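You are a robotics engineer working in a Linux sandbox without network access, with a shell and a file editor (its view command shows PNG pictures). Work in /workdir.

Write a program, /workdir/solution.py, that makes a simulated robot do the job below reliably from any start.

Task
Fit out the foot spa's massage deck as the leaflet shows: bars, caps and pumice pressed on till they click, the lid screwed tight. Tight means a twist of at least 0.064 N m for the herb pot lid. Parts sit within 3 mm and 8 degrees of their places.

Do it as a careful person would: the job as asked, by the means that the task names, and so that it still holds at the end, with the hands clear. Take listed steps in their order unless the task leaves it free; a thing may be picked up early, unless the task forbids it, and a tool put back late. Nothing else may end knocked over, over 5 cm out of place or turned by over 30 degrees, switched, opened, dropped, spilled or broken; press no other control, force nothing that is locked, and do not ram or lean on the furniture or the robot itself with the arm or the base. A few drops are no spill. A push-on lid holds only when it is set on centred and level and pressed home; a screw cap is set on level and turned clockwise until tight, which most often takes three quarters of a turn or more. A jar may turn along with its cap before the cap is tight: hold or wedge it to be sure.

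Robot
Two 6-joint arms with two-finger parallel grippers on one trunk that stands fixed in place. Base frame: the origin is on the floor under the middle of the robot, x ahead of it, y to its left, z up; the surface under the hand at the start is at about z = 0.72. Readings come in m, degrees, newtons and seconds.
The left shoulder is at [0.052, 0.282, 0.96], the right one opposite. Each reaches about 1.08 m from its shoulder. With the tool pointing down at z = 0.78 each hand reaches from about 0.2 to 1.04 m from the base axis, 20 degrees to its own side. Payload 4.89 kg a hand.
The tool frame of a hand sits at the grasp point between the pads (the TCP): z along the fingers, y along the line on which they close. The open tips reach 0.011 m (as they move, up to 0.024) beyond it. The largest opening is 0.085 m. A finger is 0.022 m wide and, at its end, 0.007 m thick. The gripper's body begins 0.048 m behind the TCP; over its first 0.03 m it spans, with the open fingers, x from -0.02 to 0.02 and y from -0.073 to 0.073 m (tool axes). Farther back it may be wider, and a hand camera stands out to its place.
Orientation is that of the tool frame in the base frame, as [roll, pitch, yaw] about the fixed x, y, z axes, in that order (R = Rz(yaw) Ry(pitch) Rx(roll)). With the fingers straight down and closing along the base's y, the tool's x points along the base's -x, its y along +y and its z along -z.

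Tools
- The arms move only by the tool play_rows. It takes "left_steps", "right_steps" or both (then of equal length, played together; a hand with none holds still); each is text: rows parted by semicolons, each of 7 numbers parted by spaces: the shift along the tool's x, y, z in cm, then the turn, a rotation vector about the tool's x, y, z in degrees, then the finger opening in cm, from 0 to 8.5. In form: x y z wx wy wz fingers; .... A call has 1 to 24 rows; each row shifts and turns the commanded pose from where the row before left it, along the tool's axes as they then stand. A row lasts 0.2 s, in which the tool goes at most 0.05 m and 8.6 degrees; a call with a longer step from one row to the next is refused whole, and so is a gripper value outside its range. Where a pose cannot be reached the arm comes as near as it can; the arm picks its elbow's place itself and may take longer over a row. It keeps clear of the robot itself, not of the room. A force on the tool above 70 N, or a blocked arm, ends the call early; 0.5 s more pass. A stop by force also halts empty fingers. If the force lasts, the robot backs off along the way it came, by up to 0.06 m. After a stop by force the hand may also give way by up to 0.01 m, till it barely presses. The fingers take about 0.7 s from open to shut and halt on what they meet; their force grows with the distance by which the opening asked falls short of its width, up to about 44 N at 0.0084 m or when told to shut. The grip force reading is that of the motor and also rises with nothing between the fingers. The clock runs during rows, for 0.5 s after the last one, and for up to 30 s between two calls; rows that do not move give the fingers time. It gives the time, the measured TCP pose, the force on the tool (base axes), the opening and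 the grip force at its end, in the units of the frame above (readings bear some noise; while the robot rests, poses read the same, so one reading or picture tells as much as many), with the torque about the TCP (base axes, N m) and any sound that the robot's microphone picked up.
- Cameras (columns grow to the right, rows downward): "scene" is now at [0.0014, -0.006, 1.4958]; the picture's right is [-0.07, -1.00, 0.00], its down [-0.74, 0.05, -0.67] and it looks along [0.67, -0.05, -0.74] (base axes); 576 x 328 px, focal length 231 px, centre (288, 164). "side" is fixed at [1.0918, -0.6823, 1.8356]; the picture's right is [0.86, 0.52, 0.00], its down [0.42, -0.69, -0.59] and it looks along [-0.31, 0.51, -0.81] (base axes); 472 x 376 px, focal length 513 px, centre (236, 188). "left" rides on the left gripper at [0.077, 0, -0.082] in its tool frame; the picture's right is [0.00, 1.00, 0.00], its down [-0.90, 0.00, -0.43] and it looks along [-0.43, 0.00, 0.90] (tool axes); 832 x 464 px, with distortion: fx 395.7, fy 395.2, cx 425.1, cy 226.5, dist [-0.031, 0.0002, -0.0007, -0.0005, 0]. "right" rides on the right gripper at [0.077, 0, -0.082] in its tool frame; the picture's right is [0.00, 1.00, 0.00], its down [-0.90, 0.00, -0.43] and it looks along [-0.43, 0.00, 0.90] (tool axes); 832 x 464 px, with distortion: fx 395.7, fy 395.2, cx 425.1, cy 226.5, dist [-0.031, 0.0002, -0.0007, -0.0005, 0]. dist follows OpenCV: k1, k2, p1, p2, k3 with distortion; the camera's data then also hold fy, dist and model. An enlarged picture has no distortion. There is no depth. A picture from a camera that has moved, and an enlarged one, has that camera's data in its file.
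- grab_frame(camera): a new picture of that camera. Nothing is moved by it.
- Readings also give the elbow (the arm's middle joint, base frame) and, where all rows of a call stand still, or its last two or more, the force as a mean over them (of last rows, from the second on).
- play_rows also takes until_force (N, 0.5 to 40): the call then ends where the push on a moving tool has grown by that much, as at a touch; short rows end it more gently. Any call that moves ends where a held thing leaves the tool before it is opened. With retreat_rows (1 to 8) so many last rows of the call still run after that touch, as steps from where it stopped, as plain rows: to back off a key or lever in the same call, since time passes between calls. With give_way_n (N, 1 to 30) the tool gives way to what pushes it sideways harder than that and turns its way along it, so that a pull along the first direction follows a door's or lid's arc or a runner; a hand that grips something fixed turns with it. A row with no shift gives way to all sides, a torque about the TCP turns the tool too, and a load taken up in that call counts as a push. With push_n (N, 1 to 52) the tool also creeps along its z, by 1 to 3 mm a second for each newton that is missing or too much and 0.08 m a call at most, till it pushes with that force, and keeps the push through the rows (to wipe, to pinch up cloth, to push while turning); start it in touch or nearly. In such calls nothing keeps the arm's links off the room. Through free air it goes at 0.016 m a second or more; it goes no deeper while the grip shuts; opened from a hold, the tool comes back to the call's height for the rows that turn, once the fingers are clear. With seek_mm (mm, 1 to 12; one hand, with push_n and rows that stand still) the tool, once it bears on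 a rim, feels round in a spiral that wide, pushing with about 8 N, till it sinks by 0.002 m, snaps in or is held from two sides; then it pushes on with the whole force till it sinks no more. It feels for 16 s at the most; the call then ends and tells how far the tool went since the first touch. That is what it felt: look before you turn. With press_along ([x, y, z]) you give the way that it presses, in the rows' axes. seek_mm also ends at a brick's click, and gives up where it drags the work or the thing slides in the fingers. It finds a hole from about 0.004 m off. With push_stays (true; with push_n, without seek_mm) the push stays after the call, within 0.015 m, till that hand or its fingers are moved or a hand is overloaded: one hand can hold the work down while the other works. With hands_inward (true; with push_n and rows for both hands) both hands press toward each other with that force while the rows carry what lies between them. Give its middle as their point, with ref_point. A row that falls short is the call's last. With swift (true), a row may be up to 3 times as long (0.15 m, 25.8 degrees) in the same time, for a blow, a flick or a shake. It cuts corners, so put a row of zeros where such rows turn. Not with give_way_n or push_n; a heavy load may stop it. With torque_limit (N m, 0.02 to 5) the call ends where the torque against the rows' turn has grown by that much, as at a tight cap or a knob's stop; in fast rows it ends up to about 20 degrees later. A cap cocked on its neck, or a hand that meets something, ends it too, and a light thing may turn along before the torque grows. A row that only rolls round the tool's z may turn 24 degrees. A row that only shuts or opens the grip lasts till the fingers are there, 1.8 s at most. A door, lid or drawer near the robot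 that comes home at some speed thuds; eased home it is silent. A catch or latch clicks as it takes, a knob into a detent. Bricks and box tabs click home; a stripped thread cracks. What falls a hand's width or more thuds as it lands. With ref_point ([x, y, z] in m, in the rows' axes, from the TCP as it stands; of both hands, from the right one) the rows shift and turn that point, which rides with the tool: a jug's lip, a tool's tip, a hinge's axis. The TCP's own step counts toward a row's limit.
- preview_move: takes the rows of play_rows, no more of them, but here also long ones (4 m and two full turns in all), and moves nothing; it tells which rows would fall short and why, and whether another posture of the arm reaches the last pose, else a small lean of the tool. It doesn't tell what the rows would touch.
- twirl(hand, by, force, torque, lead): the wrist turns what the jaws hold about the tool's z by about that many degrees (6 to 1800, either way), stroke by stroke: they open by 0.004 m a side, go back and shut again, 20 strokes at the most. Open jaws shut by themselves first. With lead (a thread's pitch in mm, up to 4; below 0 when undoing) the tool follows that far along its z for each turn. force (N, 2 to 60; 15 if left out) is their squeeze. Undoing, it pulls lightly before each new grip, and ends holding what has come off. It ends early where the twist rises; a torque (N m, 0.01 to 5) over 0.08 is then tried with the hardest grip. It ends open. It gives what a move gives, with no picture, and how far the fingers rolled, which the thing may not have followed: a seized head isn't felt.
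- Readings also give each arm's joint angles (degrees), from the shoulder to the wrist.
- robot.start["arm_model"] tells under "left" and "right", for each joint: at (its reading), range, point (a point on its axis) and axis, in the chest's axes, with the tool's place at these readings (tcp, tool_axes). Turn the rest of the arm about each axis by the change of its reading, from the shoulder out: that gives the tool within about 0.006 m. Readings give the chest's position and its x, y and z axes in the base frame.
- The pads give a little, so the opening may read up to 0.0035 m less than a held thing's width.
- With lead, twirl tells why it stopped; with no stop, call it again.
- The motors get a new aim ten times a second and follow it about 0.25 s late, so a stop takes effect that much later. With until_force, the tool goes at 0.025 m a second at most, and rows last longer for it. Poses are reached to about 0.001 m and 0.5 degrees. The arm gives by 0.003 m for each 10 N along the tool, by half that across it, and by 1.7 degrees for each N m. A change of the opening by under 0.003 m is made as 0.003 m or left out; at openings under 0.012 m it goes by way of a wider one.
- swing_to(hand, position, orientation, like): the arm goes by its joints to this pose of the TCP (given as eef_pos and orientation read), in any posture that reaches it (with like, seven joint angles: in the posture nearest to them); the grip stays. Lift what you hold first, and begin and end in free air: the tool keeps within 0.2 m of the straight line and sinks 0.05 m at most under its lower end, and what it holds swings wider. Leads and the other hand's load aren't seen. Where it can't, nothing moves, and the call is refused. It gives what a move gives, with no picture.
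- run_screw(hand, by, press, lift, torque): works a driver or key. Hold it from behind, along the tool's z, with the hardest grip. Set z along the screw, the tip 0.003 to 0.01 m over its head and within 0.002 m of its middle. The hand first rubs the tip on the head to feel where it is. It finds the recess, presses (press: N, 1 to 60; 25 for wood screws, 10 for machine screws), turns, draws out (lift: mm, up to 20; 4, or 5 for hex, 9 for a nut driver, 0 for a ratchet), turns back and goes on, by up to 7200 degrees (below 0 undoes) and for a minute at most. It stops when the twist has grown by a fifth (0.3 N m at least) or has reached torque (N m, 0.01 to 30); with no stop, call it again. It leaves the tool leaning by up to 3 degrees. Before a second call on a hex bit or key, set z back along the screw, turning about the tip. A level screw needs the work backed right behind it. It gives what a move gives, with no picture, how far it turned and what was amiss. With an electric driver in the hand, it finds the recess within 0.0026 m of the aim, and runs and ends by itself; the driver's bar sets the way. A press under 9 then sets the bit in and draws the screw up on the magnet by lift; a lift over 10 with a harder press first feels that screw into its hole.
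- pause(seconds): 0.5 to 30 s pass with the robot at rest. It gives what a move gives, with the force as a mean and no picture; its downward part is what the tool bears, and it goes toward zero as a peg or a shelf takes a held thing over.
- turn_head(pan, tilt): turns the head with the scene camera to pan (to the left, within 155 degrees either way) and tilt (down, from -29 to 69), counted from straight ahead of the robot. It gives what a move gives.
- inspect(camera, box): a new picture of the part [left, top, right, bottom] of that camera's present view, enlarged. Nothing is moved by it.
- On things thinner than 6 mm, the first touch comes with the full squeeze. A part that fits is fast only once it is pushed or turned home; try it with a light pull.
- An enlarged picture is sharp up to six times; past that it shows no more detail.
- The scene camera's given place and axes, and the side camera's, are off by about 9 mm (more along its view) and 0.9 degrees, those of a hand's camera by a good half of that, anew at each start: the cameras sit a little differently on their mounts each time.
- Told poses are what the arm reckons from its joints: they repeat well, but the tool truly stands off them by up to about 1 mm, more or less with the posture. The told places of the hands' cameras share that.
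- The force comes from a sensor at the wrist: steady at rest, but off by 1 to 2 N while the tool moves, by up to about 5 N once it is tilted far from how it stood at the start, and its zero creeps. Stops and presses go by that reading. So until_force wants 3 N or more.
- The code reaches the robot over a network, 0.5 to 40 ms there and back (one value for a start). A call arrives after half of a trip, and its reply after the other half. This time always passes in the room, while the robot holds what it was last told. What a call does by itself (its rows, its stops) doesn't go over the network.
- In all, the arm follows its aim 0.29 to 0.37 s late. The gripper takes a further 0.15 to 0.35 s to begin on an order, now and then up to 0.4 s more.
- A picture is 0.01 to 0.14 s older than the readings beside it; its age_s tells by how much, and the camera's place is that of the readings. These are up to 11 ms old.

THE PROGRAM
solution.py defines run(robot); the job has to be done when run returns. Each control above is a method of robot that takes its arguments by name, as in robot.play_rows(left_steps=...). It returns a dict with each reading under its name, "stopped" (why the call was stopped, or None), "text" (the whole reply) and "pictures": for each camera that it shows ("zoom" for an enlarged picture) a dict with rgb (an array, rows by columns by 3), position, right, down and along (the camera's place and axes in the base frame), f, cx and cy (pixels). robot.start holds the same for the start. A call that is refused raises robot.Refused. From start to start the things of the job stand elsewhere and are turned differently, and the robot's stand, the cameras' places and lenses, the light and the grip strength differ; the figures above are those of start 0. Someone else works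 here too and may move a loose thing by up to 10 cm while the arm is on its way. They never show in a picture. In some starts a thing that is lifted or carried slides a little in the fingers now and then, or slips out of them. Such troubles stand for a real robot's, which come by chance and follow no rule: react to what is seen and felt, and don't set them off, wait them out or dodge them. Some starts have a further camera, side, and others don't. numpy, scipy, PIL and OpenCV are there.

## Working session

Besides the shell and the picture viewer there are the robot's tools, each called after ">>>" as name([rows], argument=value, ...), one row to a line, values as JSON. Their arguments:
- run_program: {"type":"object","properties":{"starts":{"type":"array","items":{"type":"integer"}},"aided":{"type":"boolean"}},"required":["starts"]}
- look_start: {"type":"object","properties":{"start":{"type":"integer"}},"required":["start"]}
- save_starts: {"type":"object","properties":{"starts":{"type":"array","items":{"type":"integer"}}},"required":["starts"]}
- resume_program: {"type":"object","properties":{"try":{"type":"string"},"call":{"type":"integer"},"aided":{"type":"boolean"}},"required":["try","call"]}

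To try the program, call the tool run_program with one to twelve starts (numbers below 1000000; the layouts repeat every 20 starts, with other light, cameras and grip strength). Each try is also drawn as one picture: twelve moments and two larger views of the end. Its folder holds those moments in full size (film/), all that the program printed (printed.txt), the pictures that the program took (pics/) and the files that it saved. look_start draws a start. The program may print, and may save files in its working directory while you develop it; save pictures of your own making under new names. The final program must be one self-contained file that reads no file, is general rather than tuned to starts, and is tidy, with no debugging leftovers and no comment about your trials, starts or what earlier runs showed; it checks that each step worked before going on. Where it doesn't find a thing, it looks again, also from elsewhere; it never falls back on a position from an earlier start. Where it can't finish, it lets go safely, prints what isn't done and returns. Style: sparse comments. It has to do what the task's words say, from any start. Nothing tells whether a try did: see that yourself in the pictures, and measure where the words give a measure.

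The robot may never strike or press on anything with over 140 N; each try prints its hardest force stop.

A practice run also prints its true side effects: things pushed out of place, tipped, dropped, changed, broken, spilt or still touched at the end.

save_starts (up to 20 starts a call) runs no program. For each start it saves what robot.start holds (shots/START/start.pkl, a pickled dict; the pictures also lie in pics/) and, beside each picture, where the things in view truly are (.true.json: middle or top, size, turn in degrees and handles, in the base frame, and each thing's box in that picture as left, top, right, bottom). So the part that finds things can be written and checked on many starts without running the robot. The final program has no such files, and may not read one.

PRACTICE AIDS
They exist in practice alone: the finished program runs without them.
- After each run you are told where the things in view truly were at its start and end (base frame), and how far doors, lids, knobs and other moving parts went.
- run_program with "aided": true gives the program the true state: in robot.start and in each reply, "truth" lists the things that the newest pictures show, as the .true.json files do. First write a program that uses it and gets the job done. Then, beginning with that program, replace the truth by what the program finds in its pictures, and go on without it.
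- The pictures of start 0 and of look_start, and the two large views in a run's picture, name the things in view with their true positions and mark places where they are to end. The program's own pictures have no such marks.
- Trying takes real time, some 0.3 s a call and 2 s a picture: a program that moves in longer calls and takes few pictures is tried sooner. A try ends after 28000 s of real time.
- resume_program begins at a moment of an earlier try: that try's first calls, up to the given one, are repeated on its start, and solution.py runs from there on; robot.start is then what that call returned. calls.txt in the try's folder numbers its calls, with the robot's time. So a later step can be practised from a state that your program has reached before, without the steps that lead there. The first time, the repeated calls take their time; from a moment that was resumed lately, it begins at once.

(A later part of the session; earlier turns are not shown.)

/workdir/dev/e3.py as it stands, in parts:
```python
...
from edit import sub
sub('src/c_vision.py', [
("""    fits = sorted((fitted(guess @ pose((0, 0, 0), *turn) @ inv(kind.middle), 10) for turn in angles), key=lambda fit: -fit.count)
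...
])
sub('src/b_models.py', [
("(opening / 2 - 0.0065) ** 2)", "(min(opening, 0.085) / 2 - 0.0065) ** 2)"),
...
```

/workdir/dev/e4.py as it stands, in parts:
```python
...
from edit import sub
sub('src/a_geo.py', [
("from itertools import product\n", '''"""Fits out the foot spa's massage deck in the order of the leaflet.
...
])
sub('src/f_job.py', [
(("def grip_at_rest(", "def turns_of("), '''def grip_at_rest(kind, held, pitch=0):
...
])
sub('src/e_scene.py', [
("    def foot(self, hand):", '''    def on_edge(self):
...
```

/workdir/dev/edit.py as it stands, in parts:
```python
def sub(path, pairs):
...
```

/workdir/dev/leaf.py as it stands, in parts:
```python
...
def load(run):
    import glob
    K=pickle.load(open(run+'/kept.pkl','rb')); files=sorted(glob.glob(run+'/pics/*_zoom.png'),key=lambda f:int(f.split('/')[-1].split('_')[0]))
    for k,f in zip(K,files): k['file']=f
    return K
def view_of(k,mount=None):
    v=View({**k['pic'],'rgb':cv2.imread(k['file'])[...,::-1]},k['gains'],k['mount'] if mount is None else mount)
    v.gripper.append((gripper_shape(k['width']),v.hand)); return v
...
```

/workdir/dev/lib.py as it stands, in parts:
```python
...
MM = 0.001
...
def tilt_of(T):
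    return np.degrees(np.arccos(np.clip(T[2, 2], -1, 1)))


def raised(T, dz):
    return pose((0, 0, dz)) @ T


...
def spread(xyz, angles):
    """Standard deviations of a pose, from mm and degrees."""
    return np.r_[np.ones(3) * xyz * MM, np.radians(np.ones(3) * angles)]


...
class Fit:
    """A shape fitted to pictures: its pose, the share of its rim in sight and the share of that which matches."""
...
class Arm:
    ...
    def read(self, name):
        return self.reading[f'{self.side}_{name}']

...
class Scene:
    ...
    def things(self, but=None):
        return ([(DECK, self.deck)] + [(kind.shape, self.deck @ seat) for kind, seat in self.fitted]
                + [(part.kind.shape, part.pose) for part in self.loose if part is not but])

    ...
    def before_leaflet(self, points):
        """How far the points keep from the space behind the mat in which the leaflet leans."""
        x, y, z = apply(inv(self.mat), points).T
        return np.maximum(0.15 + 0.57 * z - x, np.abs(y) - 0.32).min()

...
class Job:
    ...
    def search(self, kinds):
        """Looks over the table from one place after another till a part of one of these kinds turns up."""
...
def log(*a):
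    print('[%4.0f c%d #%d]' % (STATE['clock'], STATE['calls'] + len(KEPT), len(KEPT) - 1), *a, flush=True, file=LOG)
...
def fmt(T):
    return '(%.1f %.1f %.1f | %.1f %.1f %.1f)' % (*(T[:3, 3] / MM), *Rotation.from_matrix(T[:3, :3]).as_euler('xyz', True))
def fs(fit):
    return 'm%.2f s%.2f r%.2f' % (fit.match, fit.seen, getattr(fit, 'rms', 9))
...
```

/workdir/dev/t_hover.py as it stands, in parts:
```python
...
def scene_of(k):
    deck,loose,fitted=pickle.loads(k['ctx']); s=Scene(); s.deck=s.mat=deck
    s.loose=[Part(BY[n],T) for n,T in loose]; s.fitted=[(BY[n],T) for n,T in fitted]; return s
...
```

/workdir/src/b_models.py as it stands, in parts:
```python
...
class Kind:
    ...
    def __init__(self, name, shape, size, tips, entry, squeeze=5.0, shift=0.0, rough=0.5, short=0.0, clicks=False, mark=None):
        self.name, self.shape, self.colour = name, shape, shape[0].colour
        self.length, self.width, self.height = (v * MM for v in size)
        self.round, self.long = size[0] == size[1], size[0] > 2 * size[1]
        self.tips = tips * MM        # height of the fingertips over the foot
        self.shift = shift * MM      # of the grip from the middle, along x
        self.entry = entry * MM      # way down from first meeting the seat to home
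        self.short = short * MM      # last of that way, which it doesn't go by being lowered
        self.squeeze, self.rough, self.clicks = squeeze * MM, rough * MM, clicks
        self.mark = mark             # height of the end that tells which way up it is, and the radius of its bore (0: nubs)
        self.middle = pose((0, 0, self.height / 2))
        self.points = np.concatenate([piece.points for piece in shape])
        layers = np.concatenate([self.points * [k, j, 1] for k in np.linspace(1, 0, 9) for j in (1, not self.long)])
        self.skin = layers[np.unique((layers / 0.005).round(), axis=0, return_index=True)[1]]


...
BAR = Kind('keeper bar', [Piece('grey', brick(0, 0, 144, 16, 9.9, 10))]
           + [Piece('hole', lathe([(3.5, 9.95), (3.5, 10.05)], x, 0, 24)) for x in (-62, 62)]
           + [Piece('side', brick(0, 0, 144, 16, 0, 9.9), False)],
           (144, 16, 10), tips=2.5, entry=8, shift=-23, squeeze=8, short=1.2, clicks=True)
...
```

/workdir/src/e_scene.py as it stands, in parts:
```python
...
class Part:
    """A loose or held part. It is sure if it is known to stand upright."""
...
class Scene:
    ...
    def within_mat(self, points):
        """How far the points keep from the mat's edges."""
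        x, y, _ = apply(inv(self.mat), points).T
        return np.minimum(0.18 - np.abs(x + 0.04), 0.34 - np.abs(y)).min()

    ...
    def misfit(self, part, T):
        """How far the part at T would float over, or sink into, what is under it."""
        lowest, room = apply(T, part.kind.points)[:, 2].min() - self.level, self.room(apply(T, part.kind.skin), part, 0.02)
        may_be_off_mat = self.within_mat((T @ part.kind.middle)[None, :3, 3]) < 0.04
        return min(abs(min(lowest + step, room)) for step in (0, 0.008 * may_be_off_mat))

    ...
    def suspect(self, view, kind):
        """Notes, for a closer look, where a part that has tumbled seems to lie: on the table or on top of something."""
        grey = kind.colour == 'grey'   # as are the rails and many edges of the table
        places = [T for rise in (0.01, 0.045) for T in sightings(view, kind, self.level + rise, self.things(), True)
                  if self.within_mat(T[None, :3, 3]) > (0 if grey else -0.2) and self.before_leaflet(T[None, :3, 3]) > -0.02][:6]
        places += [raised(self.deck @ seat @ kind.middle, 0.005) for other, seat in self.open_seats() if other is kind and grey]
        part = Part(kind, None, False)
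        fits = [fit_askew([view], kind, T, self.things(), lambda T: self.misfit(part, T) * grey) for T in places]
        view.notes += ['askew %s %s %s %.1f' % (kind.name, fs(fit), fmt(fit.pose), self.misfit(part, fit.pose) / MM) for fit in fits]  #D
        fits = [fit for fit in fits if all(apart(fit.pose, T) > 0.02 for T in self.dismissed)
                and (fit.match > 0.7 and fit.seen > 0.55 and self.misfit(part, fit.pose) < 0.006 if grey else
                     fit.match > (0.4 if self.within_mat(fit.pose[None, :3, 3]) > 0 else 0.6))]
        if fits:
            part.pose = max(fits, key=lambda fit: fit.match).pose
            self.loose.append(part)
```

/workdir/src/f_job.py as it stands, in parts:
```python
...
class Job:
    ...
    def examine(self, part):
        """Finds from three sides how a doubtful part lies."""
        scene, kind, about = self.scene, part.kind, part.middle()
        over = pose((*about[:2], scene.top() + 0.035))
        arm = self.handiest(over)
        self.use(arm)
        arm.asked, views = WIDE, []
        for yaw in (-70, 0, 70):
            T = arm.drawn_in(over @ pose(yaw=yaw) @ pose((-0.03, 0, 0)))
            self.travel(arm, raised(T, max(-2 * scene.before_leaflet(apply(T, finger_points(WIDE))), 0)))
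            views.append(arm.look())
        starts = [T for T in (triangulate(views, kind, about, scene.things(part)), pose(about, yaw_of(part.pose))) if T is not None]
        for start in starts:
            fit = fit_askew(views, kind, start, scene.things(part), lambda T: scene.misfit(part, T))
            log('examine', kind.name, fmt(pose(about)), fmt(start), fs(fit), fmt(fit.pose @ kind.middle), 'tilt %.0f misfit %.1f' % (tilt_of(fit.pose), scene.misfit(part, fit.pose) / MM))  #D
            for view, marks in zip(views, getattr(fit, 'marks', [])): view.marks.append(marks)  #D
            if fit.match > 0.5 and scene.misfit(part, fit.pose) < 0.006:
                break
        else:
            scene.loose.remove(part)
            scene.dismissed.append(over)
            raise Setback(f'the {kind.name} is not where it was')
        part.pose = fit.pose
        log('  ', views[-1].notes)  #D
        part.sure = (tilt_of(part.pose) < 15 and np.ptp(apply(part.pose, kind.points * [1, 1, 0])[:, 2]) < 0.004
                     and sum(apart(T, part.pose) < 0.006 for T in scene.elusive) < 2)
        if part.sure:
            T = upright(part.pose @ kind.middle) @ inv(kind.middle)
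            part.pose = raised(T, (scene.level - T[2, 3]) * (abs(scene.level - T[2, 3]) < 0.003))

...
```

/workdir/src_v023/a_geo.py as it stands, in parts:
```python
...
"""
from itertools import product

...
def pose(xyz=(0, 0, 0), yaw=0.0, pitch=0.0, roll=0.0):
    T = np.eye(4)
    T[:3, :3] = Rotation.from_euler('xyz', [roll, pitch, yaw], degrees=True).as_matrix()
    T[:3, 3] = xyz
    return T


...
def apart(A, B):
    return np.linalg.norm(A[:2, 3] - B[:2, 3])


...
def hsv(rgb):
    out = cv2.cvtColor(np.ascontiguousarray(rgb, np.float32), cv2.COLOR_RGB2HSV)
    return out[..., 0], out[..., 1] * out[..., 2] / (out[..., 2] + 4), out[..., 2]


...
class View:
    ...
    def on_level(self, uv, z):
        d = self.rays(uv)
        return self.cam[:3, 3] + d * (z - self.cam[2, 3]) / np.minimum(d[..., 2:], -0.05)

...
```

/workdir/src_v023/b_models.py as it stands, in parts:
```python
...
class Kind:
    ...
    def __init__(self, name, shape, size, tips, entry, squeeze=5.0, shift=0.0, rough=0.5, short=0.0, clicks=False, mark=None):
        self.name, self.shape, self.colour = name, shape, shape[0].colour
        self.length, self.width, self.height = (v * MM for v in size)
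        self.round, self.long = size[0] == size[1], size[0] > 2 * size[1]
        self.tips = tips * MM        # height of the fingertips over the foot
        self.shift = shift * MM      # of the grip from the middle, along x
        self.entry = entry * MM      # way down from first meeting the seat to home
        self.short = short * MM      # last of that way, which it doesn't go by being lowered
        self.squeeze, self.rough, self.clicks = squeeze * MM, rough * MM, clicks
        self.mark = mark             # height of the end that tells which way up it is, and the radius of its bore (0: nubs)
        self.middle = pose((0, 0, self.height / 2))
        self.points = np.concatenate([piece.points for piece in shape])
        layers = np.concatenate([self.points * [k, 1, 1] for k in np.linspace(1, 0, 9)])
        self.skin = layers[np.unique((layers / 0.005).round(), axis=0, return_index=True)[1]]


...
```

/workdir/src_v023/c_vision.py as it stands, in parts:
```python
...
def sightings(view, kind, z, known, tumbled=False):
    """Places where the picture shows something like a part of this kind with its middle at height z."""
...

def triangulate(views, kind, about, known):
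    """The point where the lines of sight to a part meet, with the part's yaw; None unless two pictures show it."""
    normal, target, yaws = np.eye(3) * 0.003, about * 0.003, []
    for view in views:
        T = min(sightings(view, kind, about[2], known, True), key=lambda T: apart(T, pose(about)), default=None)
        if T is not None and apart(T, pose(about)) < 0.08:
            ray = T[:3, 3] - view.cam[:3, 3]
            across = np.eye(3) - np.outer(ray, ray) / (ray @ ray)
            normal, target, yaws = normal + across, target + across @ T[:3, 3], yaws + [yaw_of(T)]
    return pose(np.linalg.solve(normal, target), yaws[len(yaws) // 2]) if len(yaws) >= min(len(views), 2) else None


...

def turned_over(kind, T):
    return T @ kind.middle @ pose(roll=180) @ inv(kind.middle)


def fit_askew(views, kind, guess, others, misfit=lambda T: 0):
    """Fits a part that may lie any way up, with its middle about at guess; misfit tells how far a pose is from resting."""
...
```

View /workdir/pics/m2.png

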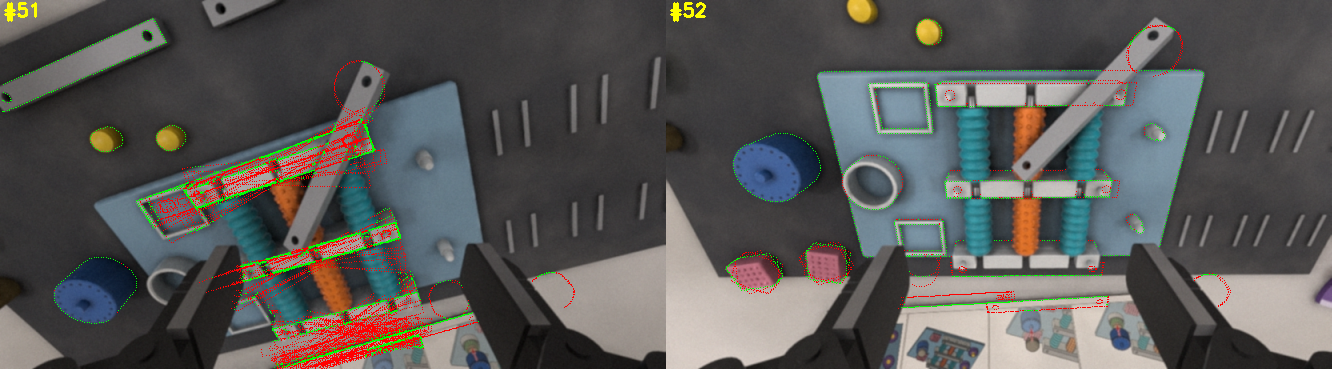

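View /workdir/pics/m1.png

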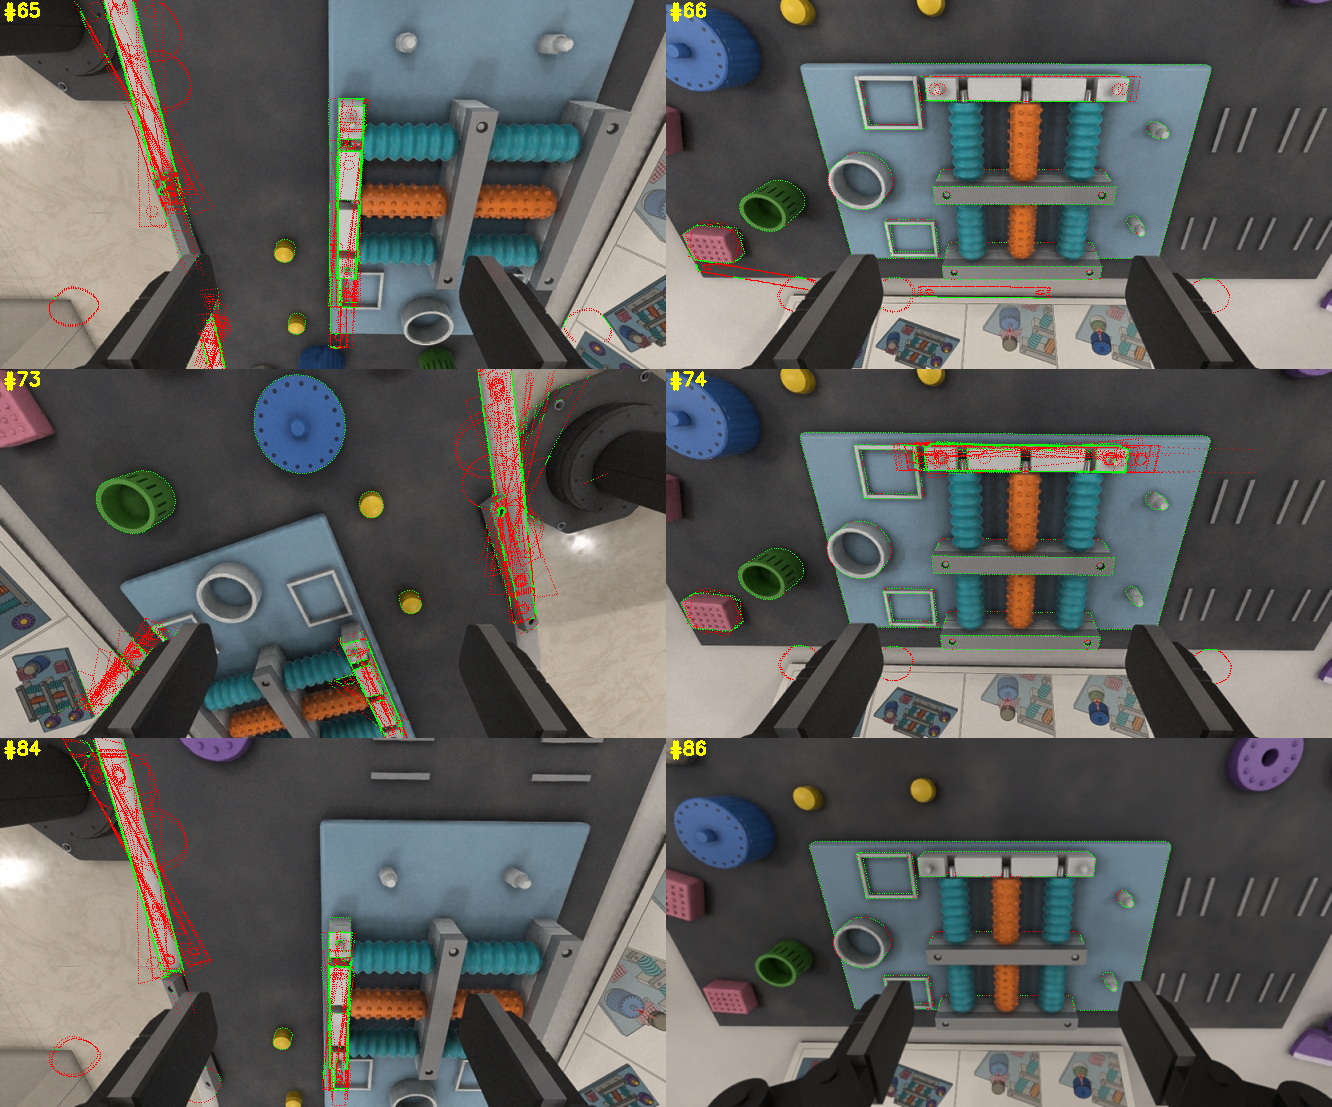

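```bash
cd /workdir && cat > dev/slips.py <<'EOF'
import glob,re,collections
picks=collections.Counter(); slips=collections.Counter()
for f in sorted(glob.glob('runs/*/log.txt')):
    cur=None; t0=None
    L=open(f).read().split('\n')
    for i,l in enumerate(L):
        m=re.search(r'== (?:shift |right (?=left|right))?(left|right) ([a-z ]+?) [\d(]',l)
        if m: cur=m.group(2)
        if '  load (' in l: picks[cur]+=1; t0=i
        if 'held thing left' in l and not any('INJECT' in x for x in L[i:i+3]):
            slips[cur]+=1; print(f.split('/')[1],cur,'lines after grip',i-t0,l[:70], '| dt', int(re.match(r'\[ *(\d+)',l).group(1))-int(re.match(r'\[ *(\d+)',L[t0]).group(1)))
print(picks); print(slips)
EOF
python3 dev/slips.py | cut -c1-170
```

```text
011_start29 ribbed roller lines after grip 1 [ 174 c91 #25]    ~ stopped in row 7 (left hand): the held thing left  | dt 2
011_start29 disc cap lines after grip 1 [ 450 c244 #60]    ~ stopped in row 3 (left hand): the held thing left | dt 1
011_start30 keeper bar lines after grip 1 [ 290 c148 #39]    ~ stopped in row 7 (right hand): the held thing lef | dt 3
011_start30 keeper bar lines after grip 1 [ 402 c207 #51]    ~ stopped in row 3 (right hand): the held thing lef | dt 2
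011_start33 ribbed roller lines after grip 1 [ 152 c73 #21]    ~ stopped in row 3 (left hand): the held thing left  | dt 1
011_start33 ribbed roller lines after grip 1 [ 236 c119 #33]    ~ stopped in row 3 (left hand): the held thing left | dt 2
011_start33 keeper bar lines after grip 1 [ 289 c150 #41]    ~ stopped in row 6 (left hand): the held thing left | dt 3
012_start2 heel disc lines after grip 1 [ 241 c91 #19]    ~ stopped in row 1 (left hand): the held thing left  | dt 6
015_start1 ribbed roller lines after grip 1 [ 170 c81 #24]    ~ stopped in row 9 (left hand): the held thing left  | dt 4
015_start2 studded roller lines after grip 1 [ 136 c63 #20]    ~ stopped in row 7 (left hand): the held thing left  | dt 3
015_start3 keeper bar lines after grip 1 [ 429 c220 #57]    ~ stopped in row 3 (right hand): the held thing lef | dt 1
023_start10 keeper bar lines after grip 1 [ 441 c212 #62]    ~ stopped in row 3 (right hand): the held thing lef | dt 1
023_start14 studded roller lines after grip 1 [ 107 c47 #16]    ~ stopped in row 3 (left hand): the held thing left  | dt 1
024_start19 ribbed roller lines after grip 1 [ 163 c81 #24]    ~ stopped in row 10 (left hand): the held thing left | dt 4
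024_start19 studded roller lines after grip 1 [ 275 c141 #42]    ~ stopped in row 4 (left hand): the held thing left | dt 3
024_start19 ribbed roller lines after grip 1 [ 321 c165 #50]    ~ stopped in row 3 (right hand): the held thing lef | dt 2
024_start19 heel disc lines after grip 1 [ 770 c389 #104]    ~ stopped in row 3 (right hand): the held thing le | dt 1
Counter({'ribbed roller': 192, 'keeper bar': 151, 'disc cap': 103, 'studded roller': 101, 'heel disc': 88, 'toe pad': 77, 'herb block': 36, 'lid': 36, 'herb basket': 34, 
Counter({'ribbed roller': 6, 'keeper bar': 5, 'studded roller': 3, 'heel disc': 2, 'disc cap': 1})
```

```bash
cd /workdir && cat > /tmp/e1.py <<'EOF'
import sys; sys.path.insert(0,'dev')
from edit import sub
sub('src/a_geo.py', [("from itertools import product", "from itertools import combinations, product")])
sub('src/b_models.py', [
("""        layers = np.concatenate([self.points * [k, j, 1] for k in np.linspace(1, 0, 9) for j in (1, not self.long)])
""", """        layers = np.concatenate([self.points * [k, 1, 1] for k in np.linspace(1, 0, 9)])
""")])
sub('src/c_vision.py', [
("def triangulate(", '''def bars_by_holes(view, level):
    """Places where two dark spots lie as a bar's holes do, with plain grey round and between them."""
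    _, s, v = hsv(view.rgb)
    shade, darkness = np.log(v + 8), np.zeros_like(v)
    for r in (5, 7, 10, 14, 19):
        ring = cv2.circle(np.zeros((2 * r + 1, 2 * r + 1), np.uint8), (r, r), r, 1)
        darkness = np.maximum(darkness, (cv2.erode(shade, ring) - cv2.GaussianBlur(shade, (0, 0), r / 4)) * (cv2.dilate(s, ring) < 0.3))
    spots = cv2.connectedComponentsWithStats(np.uint8(darkness > 0.15))[3][1:]
    eye, found = view.cam[:3, 3], []
    for a, b in combinations(spots, 2):
        ends = view.on_level(np.array([a, b]), level)
        ends = eye + (ends - eye) * 0.124 / np.linalg.norm(ends[1] - ends[0])
        u, w = np.linspace(a, b, 40)[5:-5].round().astype(int).T
        if -0.012 < ends[0, 2] - level < 0.085 and np.ptp(shade[w, u]) < 0.5 and s[w, u].max() < 0.3:
            found.append(pose(ends.mean(0), np.degrees(np.arctan2(*(ends[1] - ends[0])[1::-1]))))
    return found


def triangulate('''),
])
EOF
python3 /tmp/e1.py && python3 build.py && cat > dev/t_holes.py <<'EOF'
import sys; sys.path.insert(0,'dev')
from t_stuck import *
for run,ids in (('024_start16',range(51,58)),('024_start11',[65,66,73,74,79,84,85,86,87,88,89,90]),('023_start13',range(62,78))):
    K=load('runs/'+run)
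    for i in ids:
        v=view_of(K[i]); s=scene_of(K[i]); t=time.time(); B=bars_by_holes(v,s.level)
        new=[T for T in B if s.before_leaflet(T[None,:3,3])>-0.02 and not any(sh is BAR.shape and apart(T,P_)<0.012 for sh,P_ in s.things())]
        print(run,i,len(B),[fmt(T) for T in new],'%.2fs'%(time.time()-t))
EOF
python3 dev/t_holes.py
```

```text
024_start16 51 4 ['(604.4 -26.9 767.0 | 0.0 0.0 -39.8)', '(591.1 26.9 787.2 | 0.0 0.0 59.8)', '(668.3 38.7 784.9 | 0.0 0.0 -42.5)'] 0.03s
024_start16 52 1 ['(670.7 38.4 778.4 | 0.0 0.0 -41.5)'] 0.02s
024_start16 53 0 [] 0.03s
024_start16 54 0 [] 0.02s
024_start16 55 0 [] 0.03s
024_start16 56 3 ['(658.6 54.1 760.2 | 0.0 0.0 138.0)'] 0.03s
024_start16 57 2 ['(670.5 37.8 778.8 | 0.0 0.0 -41.6)', '(684.7 73.1 764.6 | 0.0 0.0 -11.4)'] 0.03s
024_start11 65 4 ['(652.3 -112.3 786.3 | 0.0 0.0 -164.0)'] 0.03s
024_start11 66 4 ['(795.2 -83.4 799.6 | 0.0 0.0 -11.0)', '(795.6 -83.8 799.0 | 0.0 0.0 -10.4)'] 0.03s
024_start11 73 1 ['(558.8 -210.9 724.8 | 0.0 0.0 96.4)'] 0.03s
024_start11 74 2 [] 0.03s
024_start11 79 4 ['(794.1 -84.1 800.3 | 0.0 0.0 -10.6)', '(795.6 -83.3 798.8 | 0.0 0.0 -10.8)'] 0.03s
024_start11 84 6 ['(617.4 -25.2 813.3 | 0.0 0.0 -84.2)', '(567.1 -62.5 779.3 | 0.0 0.0 -69.3)', '(656.0 -103.1 770.1 | 0.0 0.0 -163.8)', '(656.2 -92.3 790.7 | 0.0 0.0 -162.4)', '(654.6 -219.2 773.3 | 0.0 0.0 -166.1)'] 0.03s
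024_start11 85 3 ['(795.6 -83.4 798.5 | 0.0 0.0 -10.8)'] 0.03s
024_start11 86 2 [] 0.03s
024_start11 87 2 ['(563.1 -212.9 747.6 | 0.0 0.0 -82.5)', '(621.4 -213.0 794.3 | 0.0 0.0 17.4)'] 0.03s
024_start11 88 2 [] 0.03s
024_start11 89 0 [] 0.03s
024_start11 90 0 [] 0.03s
023_start13 62 2 ['(638.3 -198.1 787.2 | 0.0 0.0 78.1)'] 0.03s
023_start13 63 2 [] 0.03s
023_start13 64 3 ['(691.1 -301.1 745.1 | 0.0 0.0 -0.3)'] 0.03s
023_start13 65 2 [] 0.03s
023_start13 66 1 [] 0.03s
023_start13 67 3 ['(533.8 -218.4 807.2 | 0.0 0.0 51.6)', '(637.1 -197.5 786.7 | 0.0 0.0 77.4)'] 0.03s
023_start13 68 3 ['(637.4 -195.9 785.1 | 0.0 0.0 76.8)', '(645.1 -195.8 781.9 | 0.0 0.0 82.3)'] 0.03s
023_start13 69 2 ['(509.7 -279.1 727.6 | 0.0 0.0 -17.2)'] 0.03s
023_start13 70 2 ['(684.3 -211.0 741.8 | 0.0 0.0 88.3)'] 0.03s
023_start13 71 0 [] 0.04s
023_start13 72 0 [] 0.03s
023_start13 73 2 ['(637.2 -195.6 785.1 | 0.0 0.0 76.8)'] 0.03s
023_start13 74 1 [] 0.03s
023_start13 75 1 [] 0.03s
023_start13 76 1 [] 0.03s
023_start13 77 2 ['(637.3 -195.1 785.5 | 0.0 0.0 75.7)'] 0.03s
```

```bash
cd /workdir && cat > /tmp/e1.py <<'EOF'
import sys; sys.path.insert(0,'dev')
from edit import sub
sub('src/c_vision.py', [
("""        if -0.012 < ends[0, 2] - level < 0.085 and np.ptp(shade[w, u]) < 0.5 and s[w, u].max() < 0.3:
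""", """        plain = np.ptp(shade[w, u]) < 0.5 and s[w, u].max() < 0.3 and shade[w, u].min() > np.percentile(shade, 25) + 0.15
        if plain and -0.012 < ends[0, 2] - level < 0.085:
"""),
("def turned_over(", '''def could_be(kind, fit):
    """Rails and table edges are much like a bar but for its holes, so a bar on edge has to match very well."""
    if kind is not BAR:
        return True
    return min(fit.match, fit.seen) > 0.8 if tilt_of(fit.pose) > 60 else min(fit.match, fit.holes) > 0.55


def turned_over('''),
])
sub('src/e_scene.py', [
(("        grey = kind.colour == 'grey'   # as are the rails", None), '''        part, grey = Part(kind, None, False), kind.colour == 'grey'   # as are many edges of the table
        places = bars_by_holes(view, self.level) if kind is BAR else []
        places += [T for rise in (0.01, 0.045) for T in sightings(view, kind, self.level + rise, self.things(), True)
                   if self.within_mat(T[None, :3, 3]) > (0 if grey else -0.2)]
        taken = self.dismissed + [T for shape, T in self.things() if shape is kind.shape]
        places = [T for T in places if self.before_leaflet(T[None, :3, 3]) > -0.02 and all(apart(T, other) > 0.012 for other in taken)]
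        fits = [fit_askew([view], kind, T, self.things(), lambda T: self.misfit(part, T) * grey) for T in places[:8]]
        view.notes += ['askew %s %s h%.2f %s %.1f' % (kind.name, fs(fit), fit.holes, fmt(fit.pose), self.misfit(part, fit.pose) / MM) for fit in fits]  #D
        fits = [fit for fit in fits if could_be(kind, fit)
                and (fit.match > 0.7 and fit.seen > 0.55 and self.misfit(part, fit.pose) < 0.012 if grey else
                     fit.match > (0.4 if self.within_mat(fit.pose[None, :3, 3]) > 0 else 0.6))]
        if fits:
            part.pose = max(fits, key=lambda fit: fit.match + fit.holes).pose
            self.loose.append(part)
'''),
])
sub('src/f_job.py', [
("            if fit.match > 0.5 and scene.misfit(part, fit.pose) < 0.006:", "            if fit.match > 0.5 and could_be(kind, fit) and scene.misfit(part, fit.pose) < 0.006:"),
("fs(fit), fmt(fit.pose @ kind.middle), 'tilt", "fs(fit), 'h%.2f' % fit.holes, fmt(fit.pose @ kind.middle), 'tilt"),
])
EOF
python3 /tmp/e1.py && python3 build.py && cat > dev/t_holes.py <<'EOF'
import sys; sys.path.insert(0,'dev')
from t_stuck import *
for run,st,ids in (('024_start16',16,[51,52,56,57]),('024_start11',11,[65,66,73,74,79,84,85,86,87,88,89,90]),('023_start13',13,[62,63,67,68,72,73,76,77]),('015_start7',7,[61,62,86,87,88]),('015_start4',4,[48,49,53,54])):
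    K=load('runs/'+run)
    for i in ids:
        v=view_of(K[i]); s=scene_of(K[i]); t=time.time()
        s.loose=[p for p in s.loose if abs(p.pose[2,3]-s.level)<0.0001 and tilt_of(p.pose)<1]; n=len(s.loose); s.suspect(v,BAR)
        print(run,i,len(v.notes),[x[17:] for x in v.notes if s.loose[n:] and fmt(s.loose[n].pose) in x] or ['  no: '+x[17:] for x in v.notes if float(x.split(' h')[1][:4])>0.3],'%.1fs'%(time.time()-t))
EOF
python3 dev/t_holes.py | cut -c1-220
```

```text
024_start16 51 2 [] 2.2s
024_start16 52 2 ['  no: m0.74 s1.00 r0.10 h0.48 (663.7 35.6 791.0 | 2.9 -24.2 -49.2) 10.3'] 2.4s
024_start16 56 3 ['  no: m0.79 s1.00 r0.12 h0.52 (683.2 21.7 791.3 | -2.7 9.6 135.9) 9.5', '  no: m0.81 s1.00 r0.12 h0.50 (684.3 20.4 792.7 | -3.0 9.7 135.8) 10.7'] 3.1s
024_start16 57 4 ['m0.81 s1.00 r0.11 h0.56 (663.6 35.4 789.3 | -1.4 23.5 131.0) 10.0'] 4.4s
024_start11 65 3 [] 2.8s
024_start11 66 3 [] 3.3s
024_start11 73 3 [] 3.0s
024_start11 74 0 [] 0.4s
024_start11 79 7 ['  no: m0.57 s0.36 r0.02 h1.00 (877.6 -309.7 739.7 | -0.6 -8.4 5.5) 5.7'] 6.6s
024_start11 84 3 [] 3.3s
024_start11 85 2 [] 2.1s
024_start11 86 0 [] 0.4s
024_start11 87 4 ['m0.83 s0.95 r0.08 h0.00 (895.2 -86.0 767.9 | 89.7 6.3 80.4) 0.1'] 3.7s
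024_start11 88 0 [] 0.4s
024_start11 89 0 [] 0.2s
024_start11 90 2 [] 2.0s
023_start13 62 5 ['m0.92 s1.00 r0.05 h0.68 (638.5 -200.0 779.6 | 0.3 0.7 78.0) 3.8'] 5.2s
023_start13 63 6 ['m0.88 s1.00 r0.05 h1.00 (638.1 -195.7 772.5 | 0.5 -1.7 77.6) 0.7'] 5.4s
023_start13 67 2 ['m0.90 s1.00 r0.10 h0.62 (636.9 -198.0 776.5 | 0.1 -0.8 77.5) 2.3'] 2.5s
023_start13 68 7 ['m0.86 s1.00 r0.05 h1.00 (638.3 -196.1 772.6 | 0.2 -1.9 77.7) 0.5'] 6.6s
023_start13 72 0 [] 0.4s
023_start13 73 6 ['m0.87 s1.00 r0.04 h1.00 (637.8 -195.6 773.0 | 0.8 -1.3 77.4) 1.0'] 5.7s
023_start13 76 3 [] 2.8s
023_start13 77 5 ['m0.85 s1.00 r0.04 h1.00 (638.0 -195.3 772.7 | 0.9 -1.9 76.4) 0.1'] 4.6s
015_start7 61 8 ['m0.96 s1.00 r0.05 h1.00 (605.1 -26.0 769.5 | 1.0 -0.7 -90.0) 2.8'] 7.7s
015_start7 62 5 ['m0.99 s1.00 r0.04 h0.92 (605.8 -24.6 771.2 | -1.1 -0.1 -90.2) 1.1'] 5.0s
015_start7 86 0 [] 0.3s
015_start7 87 5 ['m0.99 s1.00 r0.04 h0.96 (605.2 -24.6 772.2 | 1.3 -0.8 89.9) 0.2', 'm0.99 s1.00 r0.04 h0.96 (605.2 -24.6 772.2 | 1.3 -0.8 89.9) 0.2'] 5.1s
015_start7 88 2 [] 1.9s
015_start4 48 2 ['m1.00 s0.95 r0.02 h0.00 (496.9 -95.8 737.7 | 90.4 0.3 91.5) 0.2'] 2.0s
015_start4 49 3 [] 2.8s
015_start4 53 3 ['m1.00 s1.00 r0.08 h0.00 (496.1 -93.1 746.2 | 89.7 -4.7 91.5) 3.1'] 2.9s
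015_start4 54 2 [] 2.1s
```

```bash
cd /workdir && cat > dev/t_holes2.py <<'EOF'
import sys; sys.path.insert(0,'dev')
from t_stuck import *
for run,st,ids in (('024_start16',16,range(51,62)),('024_start11',11,range(65,110)),('023_start13',13,range(62,90)),('015_start7',7,range(58,90))):
    K=load('runs/'+run)
    for i in ids:
        v=view_of(K[i]); s=scene_of(K[i]); t=time.time()
        s.loose=[p for p in s.loose if abs(p.pose[2,3]-s.level)<0.0001 and tilt_of(p.pose)<1]
        B=[T for T in bars_by_holes(v,s.level) if s.before_leaflet(T[None,:3,3])>-0.02 and not any(sh is BAR.shape and apart(T,P_)<0.012 for sh,P_ in s.things())]
        for T in B:
            f=Fit([v],BAR.shape,raised(T,-0.01),spread([4,4,10],[0.01,3,3]),s.things(),4*MM)
            print(run[4:],i,fmt(T)[:-12],fs(f),'h%.2f'%f.holes,fmt(f.pose),'%.0f'%(s.misfit(Part(BAR,None),f.pose)/MM))
EOF
python3 dev/t_holes2.py | cut -c1-220
```

```text
start16 51 (668.3 38.7 784.9 | 0. m0.66 s1.00 r0.10 h0.32 (667.0 39.7 784.3 | 0.0 7.1 -41.9) 4
start16 52 (670.7 38.4 778.4 | 0. m0.93 s1.00 r0.07 h1.00 (670.2 37.9 769.4 | 0.0 -2.9 -42.5) 1
start16 56 (658.6 54.1 760.2 | 0. m0.86 s0.64 r0.08 h0.69 (661.2 49.8 755.7 | -0.0 1.6 137.6) 10
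start16 57 (670.5 37.8 778.8 | 0. m0.91 s1.00 r0.08 h1.00 (670.0 37.7 769.3 | 0.0 -3.3 -42.6) 1
start16 57 (684.7 73.1 764.6 | 0. m0.23 s0.75 r0.26 h1.00 (684.0 72.3 750.6 | -0.0 0.2 -13.3) 6
start16 58 (670.5 37.5 779.3 | 0. m0.64 s1.00 r0.12 h0.93 (670.3 35.9 770.9 | 0.0 3.1 -39.9) 4
start16 58 (685.8 74.0 763.4 | 0. m0.21 s0.75 r0.23 h1.00 (684.9 71.7 751.6 | -0.0 1.3 -13.7) 6
start16 59 (670.5 38.4 778.2 | 0. m0.86 s1.00 r0.09 h1.00 (669.8 38.0 769.5 | 0.0 -3.3 -42.6) 1
start16 60 (670.6 37.8 779.3 | 0. m0.64 s1.00 r0.12 h0.93 (670.2 36.4 771.0 | 0.0 2.2 -40.3) 3
start16 60 (685.9 74.2 764.2 | 0. m0.21 s0.77 r0.25 h1.00 (685.5 73.4 753.9 | -0.0 0.4 -11.9) 3
start16 61 (670.6 38.4 778.2 | 0. m0.86 s1.00 r0.09 h1.00 (670.0 37.9 769.3 | 0.0 -2.5 -42.4) 1
start11 66 (795.2 -83.4 799.6 | 0. m0.18 s0.88 r0.41 h0.00 (797.9 -85.1 788.4 | -0.1 4.7 -14.3) 5
start11 66 (795.6 -83.8 799.0 | 0. m0.18 s0.88 r0.48 h0.00 (798.1 -84.8 788.1 | -0.2 4.7 -14.1) 5
start11 69 (557.1 -211.5 727.0 | 0 m0.49 s1.00 r0.04 h0.31 (558.9 -216.5 721.7 | 0.0 1.6 96.5) 1
start11 72 (537.7 -204.5 722.9 | 0 m0.14 s0.92 r0.35 h0.41 (539.3 -202.0 712.6 | -0.0 0.9 79.7) 9
start11 72 (546.5 -209.1 725.5 | 0 m0.18 s1.00 r0.29 h0.33 (549.1 -205.7 716.7 | 0.0 2.6 86.8) 7
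start11 72 (556.4 -209.3 725.8 | 0 m0.45 s1.00 r0.03 h0.45 (555.8 -211.5 717.0 | 0.0 0.1 95.6) 4
start11 73 (558.8 -210.9 724.8 | 0 m0.54 s1.00 r0.05 h0.65 (557.6 -209.8 712.9 | 0.0 -0.6 96.3) 9
start11 75 (569.8 -213.5 744.5 | 0. m0.44 s1.00 r0.03 h0.03 (565.4 -212.3 732.2 | -0.0 1.4 -86.0) 2
start11 75 (790.6 -273.3 722.6 | 0 m0.00 s0.00 r9.00 h0.00 (790.6 -273.3 712.6 | 0.0 0.0 -8.1) 16
start11 79 (794.1 -84.1 800.3 | 0. m0.19 s0.88 r0.40 h0.00 (798.2 -84.6 788.0 | -0.1 4.8 -14.0) 5
start11 79 (795.6 -83.3 798.8 | 0. m0.16 s0.88 r0.25 h0.00 (798.4 -84.5 787.3 | -0.1 4.3 -14.4) 5
start11 82 (797.1 -29.2 718.9 |  m0.00 s0.00 r9.00 h0.00 (797.1 -29.2 708.9 | 0.0 0.0 7.0) 20
start11 83 (561.6 -80.5 751.9 | 0. m0.15 s1.00 r0.26 h0.07 (560.1 -87.3 741.0 | 0.0 0.1 -81.7) 12
start11 83 (548.9 -96.8 733.0 | 0. m0.10 s1.00 r0.18 h0.30 (548.0 -98.4 723.3 | -0.0 -0.5 -84.1) 2
start11 84 (617.4 -25.2 813.3 | 0. m0.84 s0.92 r0.07 h0.00 (588.1 -36.9 758.8 | 0.2 -3.9 -87.4) 20
start11 84 (567.1 -62.5 779.3 | 0. m0.11 s0.97 r0.41 h0.33 (561.1 -70.5 760.6 | -0.1 2.6 -73.0) 20
start11 85 (795.6 -83.4 798.5 | 0. m0.21 s0.91 r0.27 h0.29 (798.6 -81.3 787.8 | -0.0 4.8 -11.1) 4
start11 87 (563.1 -212.9 747.6 | 0. m0.60 s1.00 r0.50 h0.68 (564.5 -213.8 736.9 | -0.0 -0.7 -81.0) 7
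start11 92 (872.8 -162.0 798.7 | 0 m0.90 s0.78 r0.07 h0.69 (872.6 -164.4 792.9 | -0.0 3.8 89.5) 11
start11 92 (815.3 -57.5 748.9 | 0 m0.10 s0.69 r0.13 h0.33 (816.1 -57.2 741.8 | -0.0 0.6 -10.1) 1
start11 95 (563.2 -212.9 747.2 | 0. m0.57 s1.00 r0.10 h0.80 (564.0 -216.6 732.9 | -0.0 -1.7 -82.5) 2
start11 97 (565.6 -218.1 730.4 | 0. m0.92 s1.00 r0.09 h1.00 (566.0 -218.9 722.2 | 0.0 -0.2 -81.7) 1
start11 105 (795.9 -83.8 798.6 | 0. m0.16 s0.87 r0.47 h0.00 (798.1 -85.3 788.3 | -0.1 4.9 -13.9) 5
start11 107 (563.0 -213.0 747.5 | 0. m0.61 s1.00 r0.51 h0.47 (564.9 -213.7 737.1 | -0.0 -0.5 -80.7) 7
start13 62 (638.3 -198.1 787.2 | 0 m0.92 s1.00 r0.05 h0.68 (638.5 -200.0 779.6 | -0.0 0.7 78.0) 4
start13 63 (637.3 -195.6 785.2 | 0 m0.88 s1.00 r0.05 h1.00 (638.1 -195.6 772.9 | -0.0 -1.1 77.4) 1
start13 64 (638.6 -197.6 779.3 | 0.0 m0.83 s1.00 r0.03 h1.00 (638.5 -196.6 771.8 | 0.0 1.2 -102.6) 0
start13 64 (691.1 -301.1 745.1 | 0 m0.34 s0.41 r0.52 h0.20 (688.4 -302.1 737.9 | 0.0 -0.3 0.1) 5
start13 65 (638.5 -195.5 782.1 | 0 m0.95 s0.87 r0.07 h1.00 (638.2 -195.5 772.8 | -0.0 -1.0 77.1) 1
start13 66 (637.3 -197.0 785.8 | 0 m0.86 s1.00 r0.08 h0.90 (637.4 -197.1 775.1 | -0.0 -0.9 77.4) 2
start13 67 (637.1 -197.5 786.7 | 0 m0.91 s1.00 r0.10 h0.69 (636.9 -198.1 776.6 | -0.0 -0.7 77.5) 2
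start13 68 (637.4 -195.9 785.1 | 0 m0.86 s1.00 r0.06 h1.00 (638.2 -196.0 773.1 | -0.0 -1.0 77.3) 1
start13 68 (645.1 -195.8 781.9 | 0 m0.30 s1.00 r0.37 h0.09 (640.9 -196.4 772.6 | 0.0 -1.0 82.2) 1
start13 73 (637.2 -195.6 785.1 | 0 m0.87 s1.00 r0.06 h1.00 (637.9 -195.6 773.2 | -0.0 -0.8 77.2) 1
start13 77 (637.3 -195.1 785.5 | 0 m0.85 s1.00 r0.06 h1.00 (638.1 -195.2 773.0 | -0.0 -1.3 76.2) 1
start13 83 (575.9 -122.8 790.5 | 0 m0.17 s0.73 r0.18 h0.78 (577.1 -120.6 775.6 | 0.0 1.2 36.1) 1
start13 85 (637.4 -195.3 785.1 | 0 m0.84 s1.00 r0.04 h1.00 (638.0 -195.4 773.4 | -0.0 -0.9 76.0) 1
start13 85 (645.2 -195.6 782.6 | 0 m0.30 s1.00 r0.39 h0.05 (641.2 -195.8 773.5 | -0.0 -0.4 82.3) 1
start13 89 (635.9 -193.8 785.6 | 0 m0.84 s1.00 r0.05 h1.00 (637.2 -194.1 772.6 | -0.0 -1.8 74.0) 1
start13 89 (655.2 -186.9 762.6 | 0 m0.70 s0.34 r0.13 h0.83 (650.3 -186.2 750.7 | 0.1 -3.5 75.2) 6
start7 61 (605.5 -24.8 781.5 | 0. m0.96 s1.00 r0.05 h1.00 (604.9 -26.1 769.3 | -0.0 -0.8 -90.0) 3
start7 62 (606.2 -24.8 781.3 | 0. m0.99 s1.00 r0.06 h0.92 (606.0 -24.6 771.1 | 0.0 -0.2 -90.3) 1
start7 62 (670.2 -76.4 772.8 | 0 m0.26 s0.82 r0.22 h0.83 (668.3 -73.9 762.5 | 0.0 1.1 14.4) 4
start7 67 (627.2 81.8 752.7 | 0 m0.12 s0.63 r0.48 h0.56 (627.5 79.5 738.7 | -0.0 -0.6 19.8) 6
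start7 67 (605.9 -25.1 781.7 | 0 m0.96 s1.00 r0.05 h1.00 (605.8 -24.9 771.1 | -0.0 0.0 89.8) 1
start7 67 (669.9 -77.0 772.7 | 0 m0.27 s0.81 r0.14 h1.00 (667.7 -74.0 763.0 | 0.0 1.2 14.4) 5
start7 68 (605.6 -24.7 781.9 | 0 m0.98 s1.00 r0.04 h0.92 (605.3 -24.5 771.5 | 0.0 -0.2 89.6) 1
start7 73 (605.8 -24.5 782.2 | 0 m0.99 s1.00 r0.04 h0.92 (605.6 -24.3 771.6 | 0.0 -0.0 89.6) 1
start7 78 (605.6 -24.8 782.1 | 0 m0.99 s1.00 r0.05 h0.92 (605.6 -24.6 771.8 | 0.0 -0.4 89.7) 1
start7 82 (606.0 -24.7 781.7 | 0 m0.99 s1.00 r0.04 h0.92 (605.8 -24.5 771.8 | 0.0 -0.2 89.7) 1
start7 87 (628.8 83.9 748.0 | 0 m0.07 s0.60 r0.09 h0.40 (629.6 81.8 736.6 | -0.0 -0.7 19.3) 6
start7 87 (644.6 65.3 801.3 | 0. m0.18 s0.91 r0.31 h0.30 (647.9 68.0 789.6 | -0.0 4.2 -11.8) 7
start7 87 (605.6 -24.7 782.1 | 0 m0.99 s1.00 r0.05 h0.92 (605.5 -24.5 771.9 | 0.0 -0.3 89.7) 0
start7 89 (627.8 82.6 751.7 | 0 m0.12 s0.62 r0.28 h0.44 (627.8 81.0 737.2 | -0.0 -0.3 19.8) 6
start7 89 (606.1 -24.8 781.4 | 0. m0.99 s1.00 r0.04 h0.96 (605.8 -24.7 771.4 | -0.0 0.7 -90.0) 0
start7 89 (670.2 -76.6 772.7 | 0 m0.30 s0.78 r0.18 h0.92 (667.8 -73.5 763.1 | 0.0 1.1 14.6) 5
```

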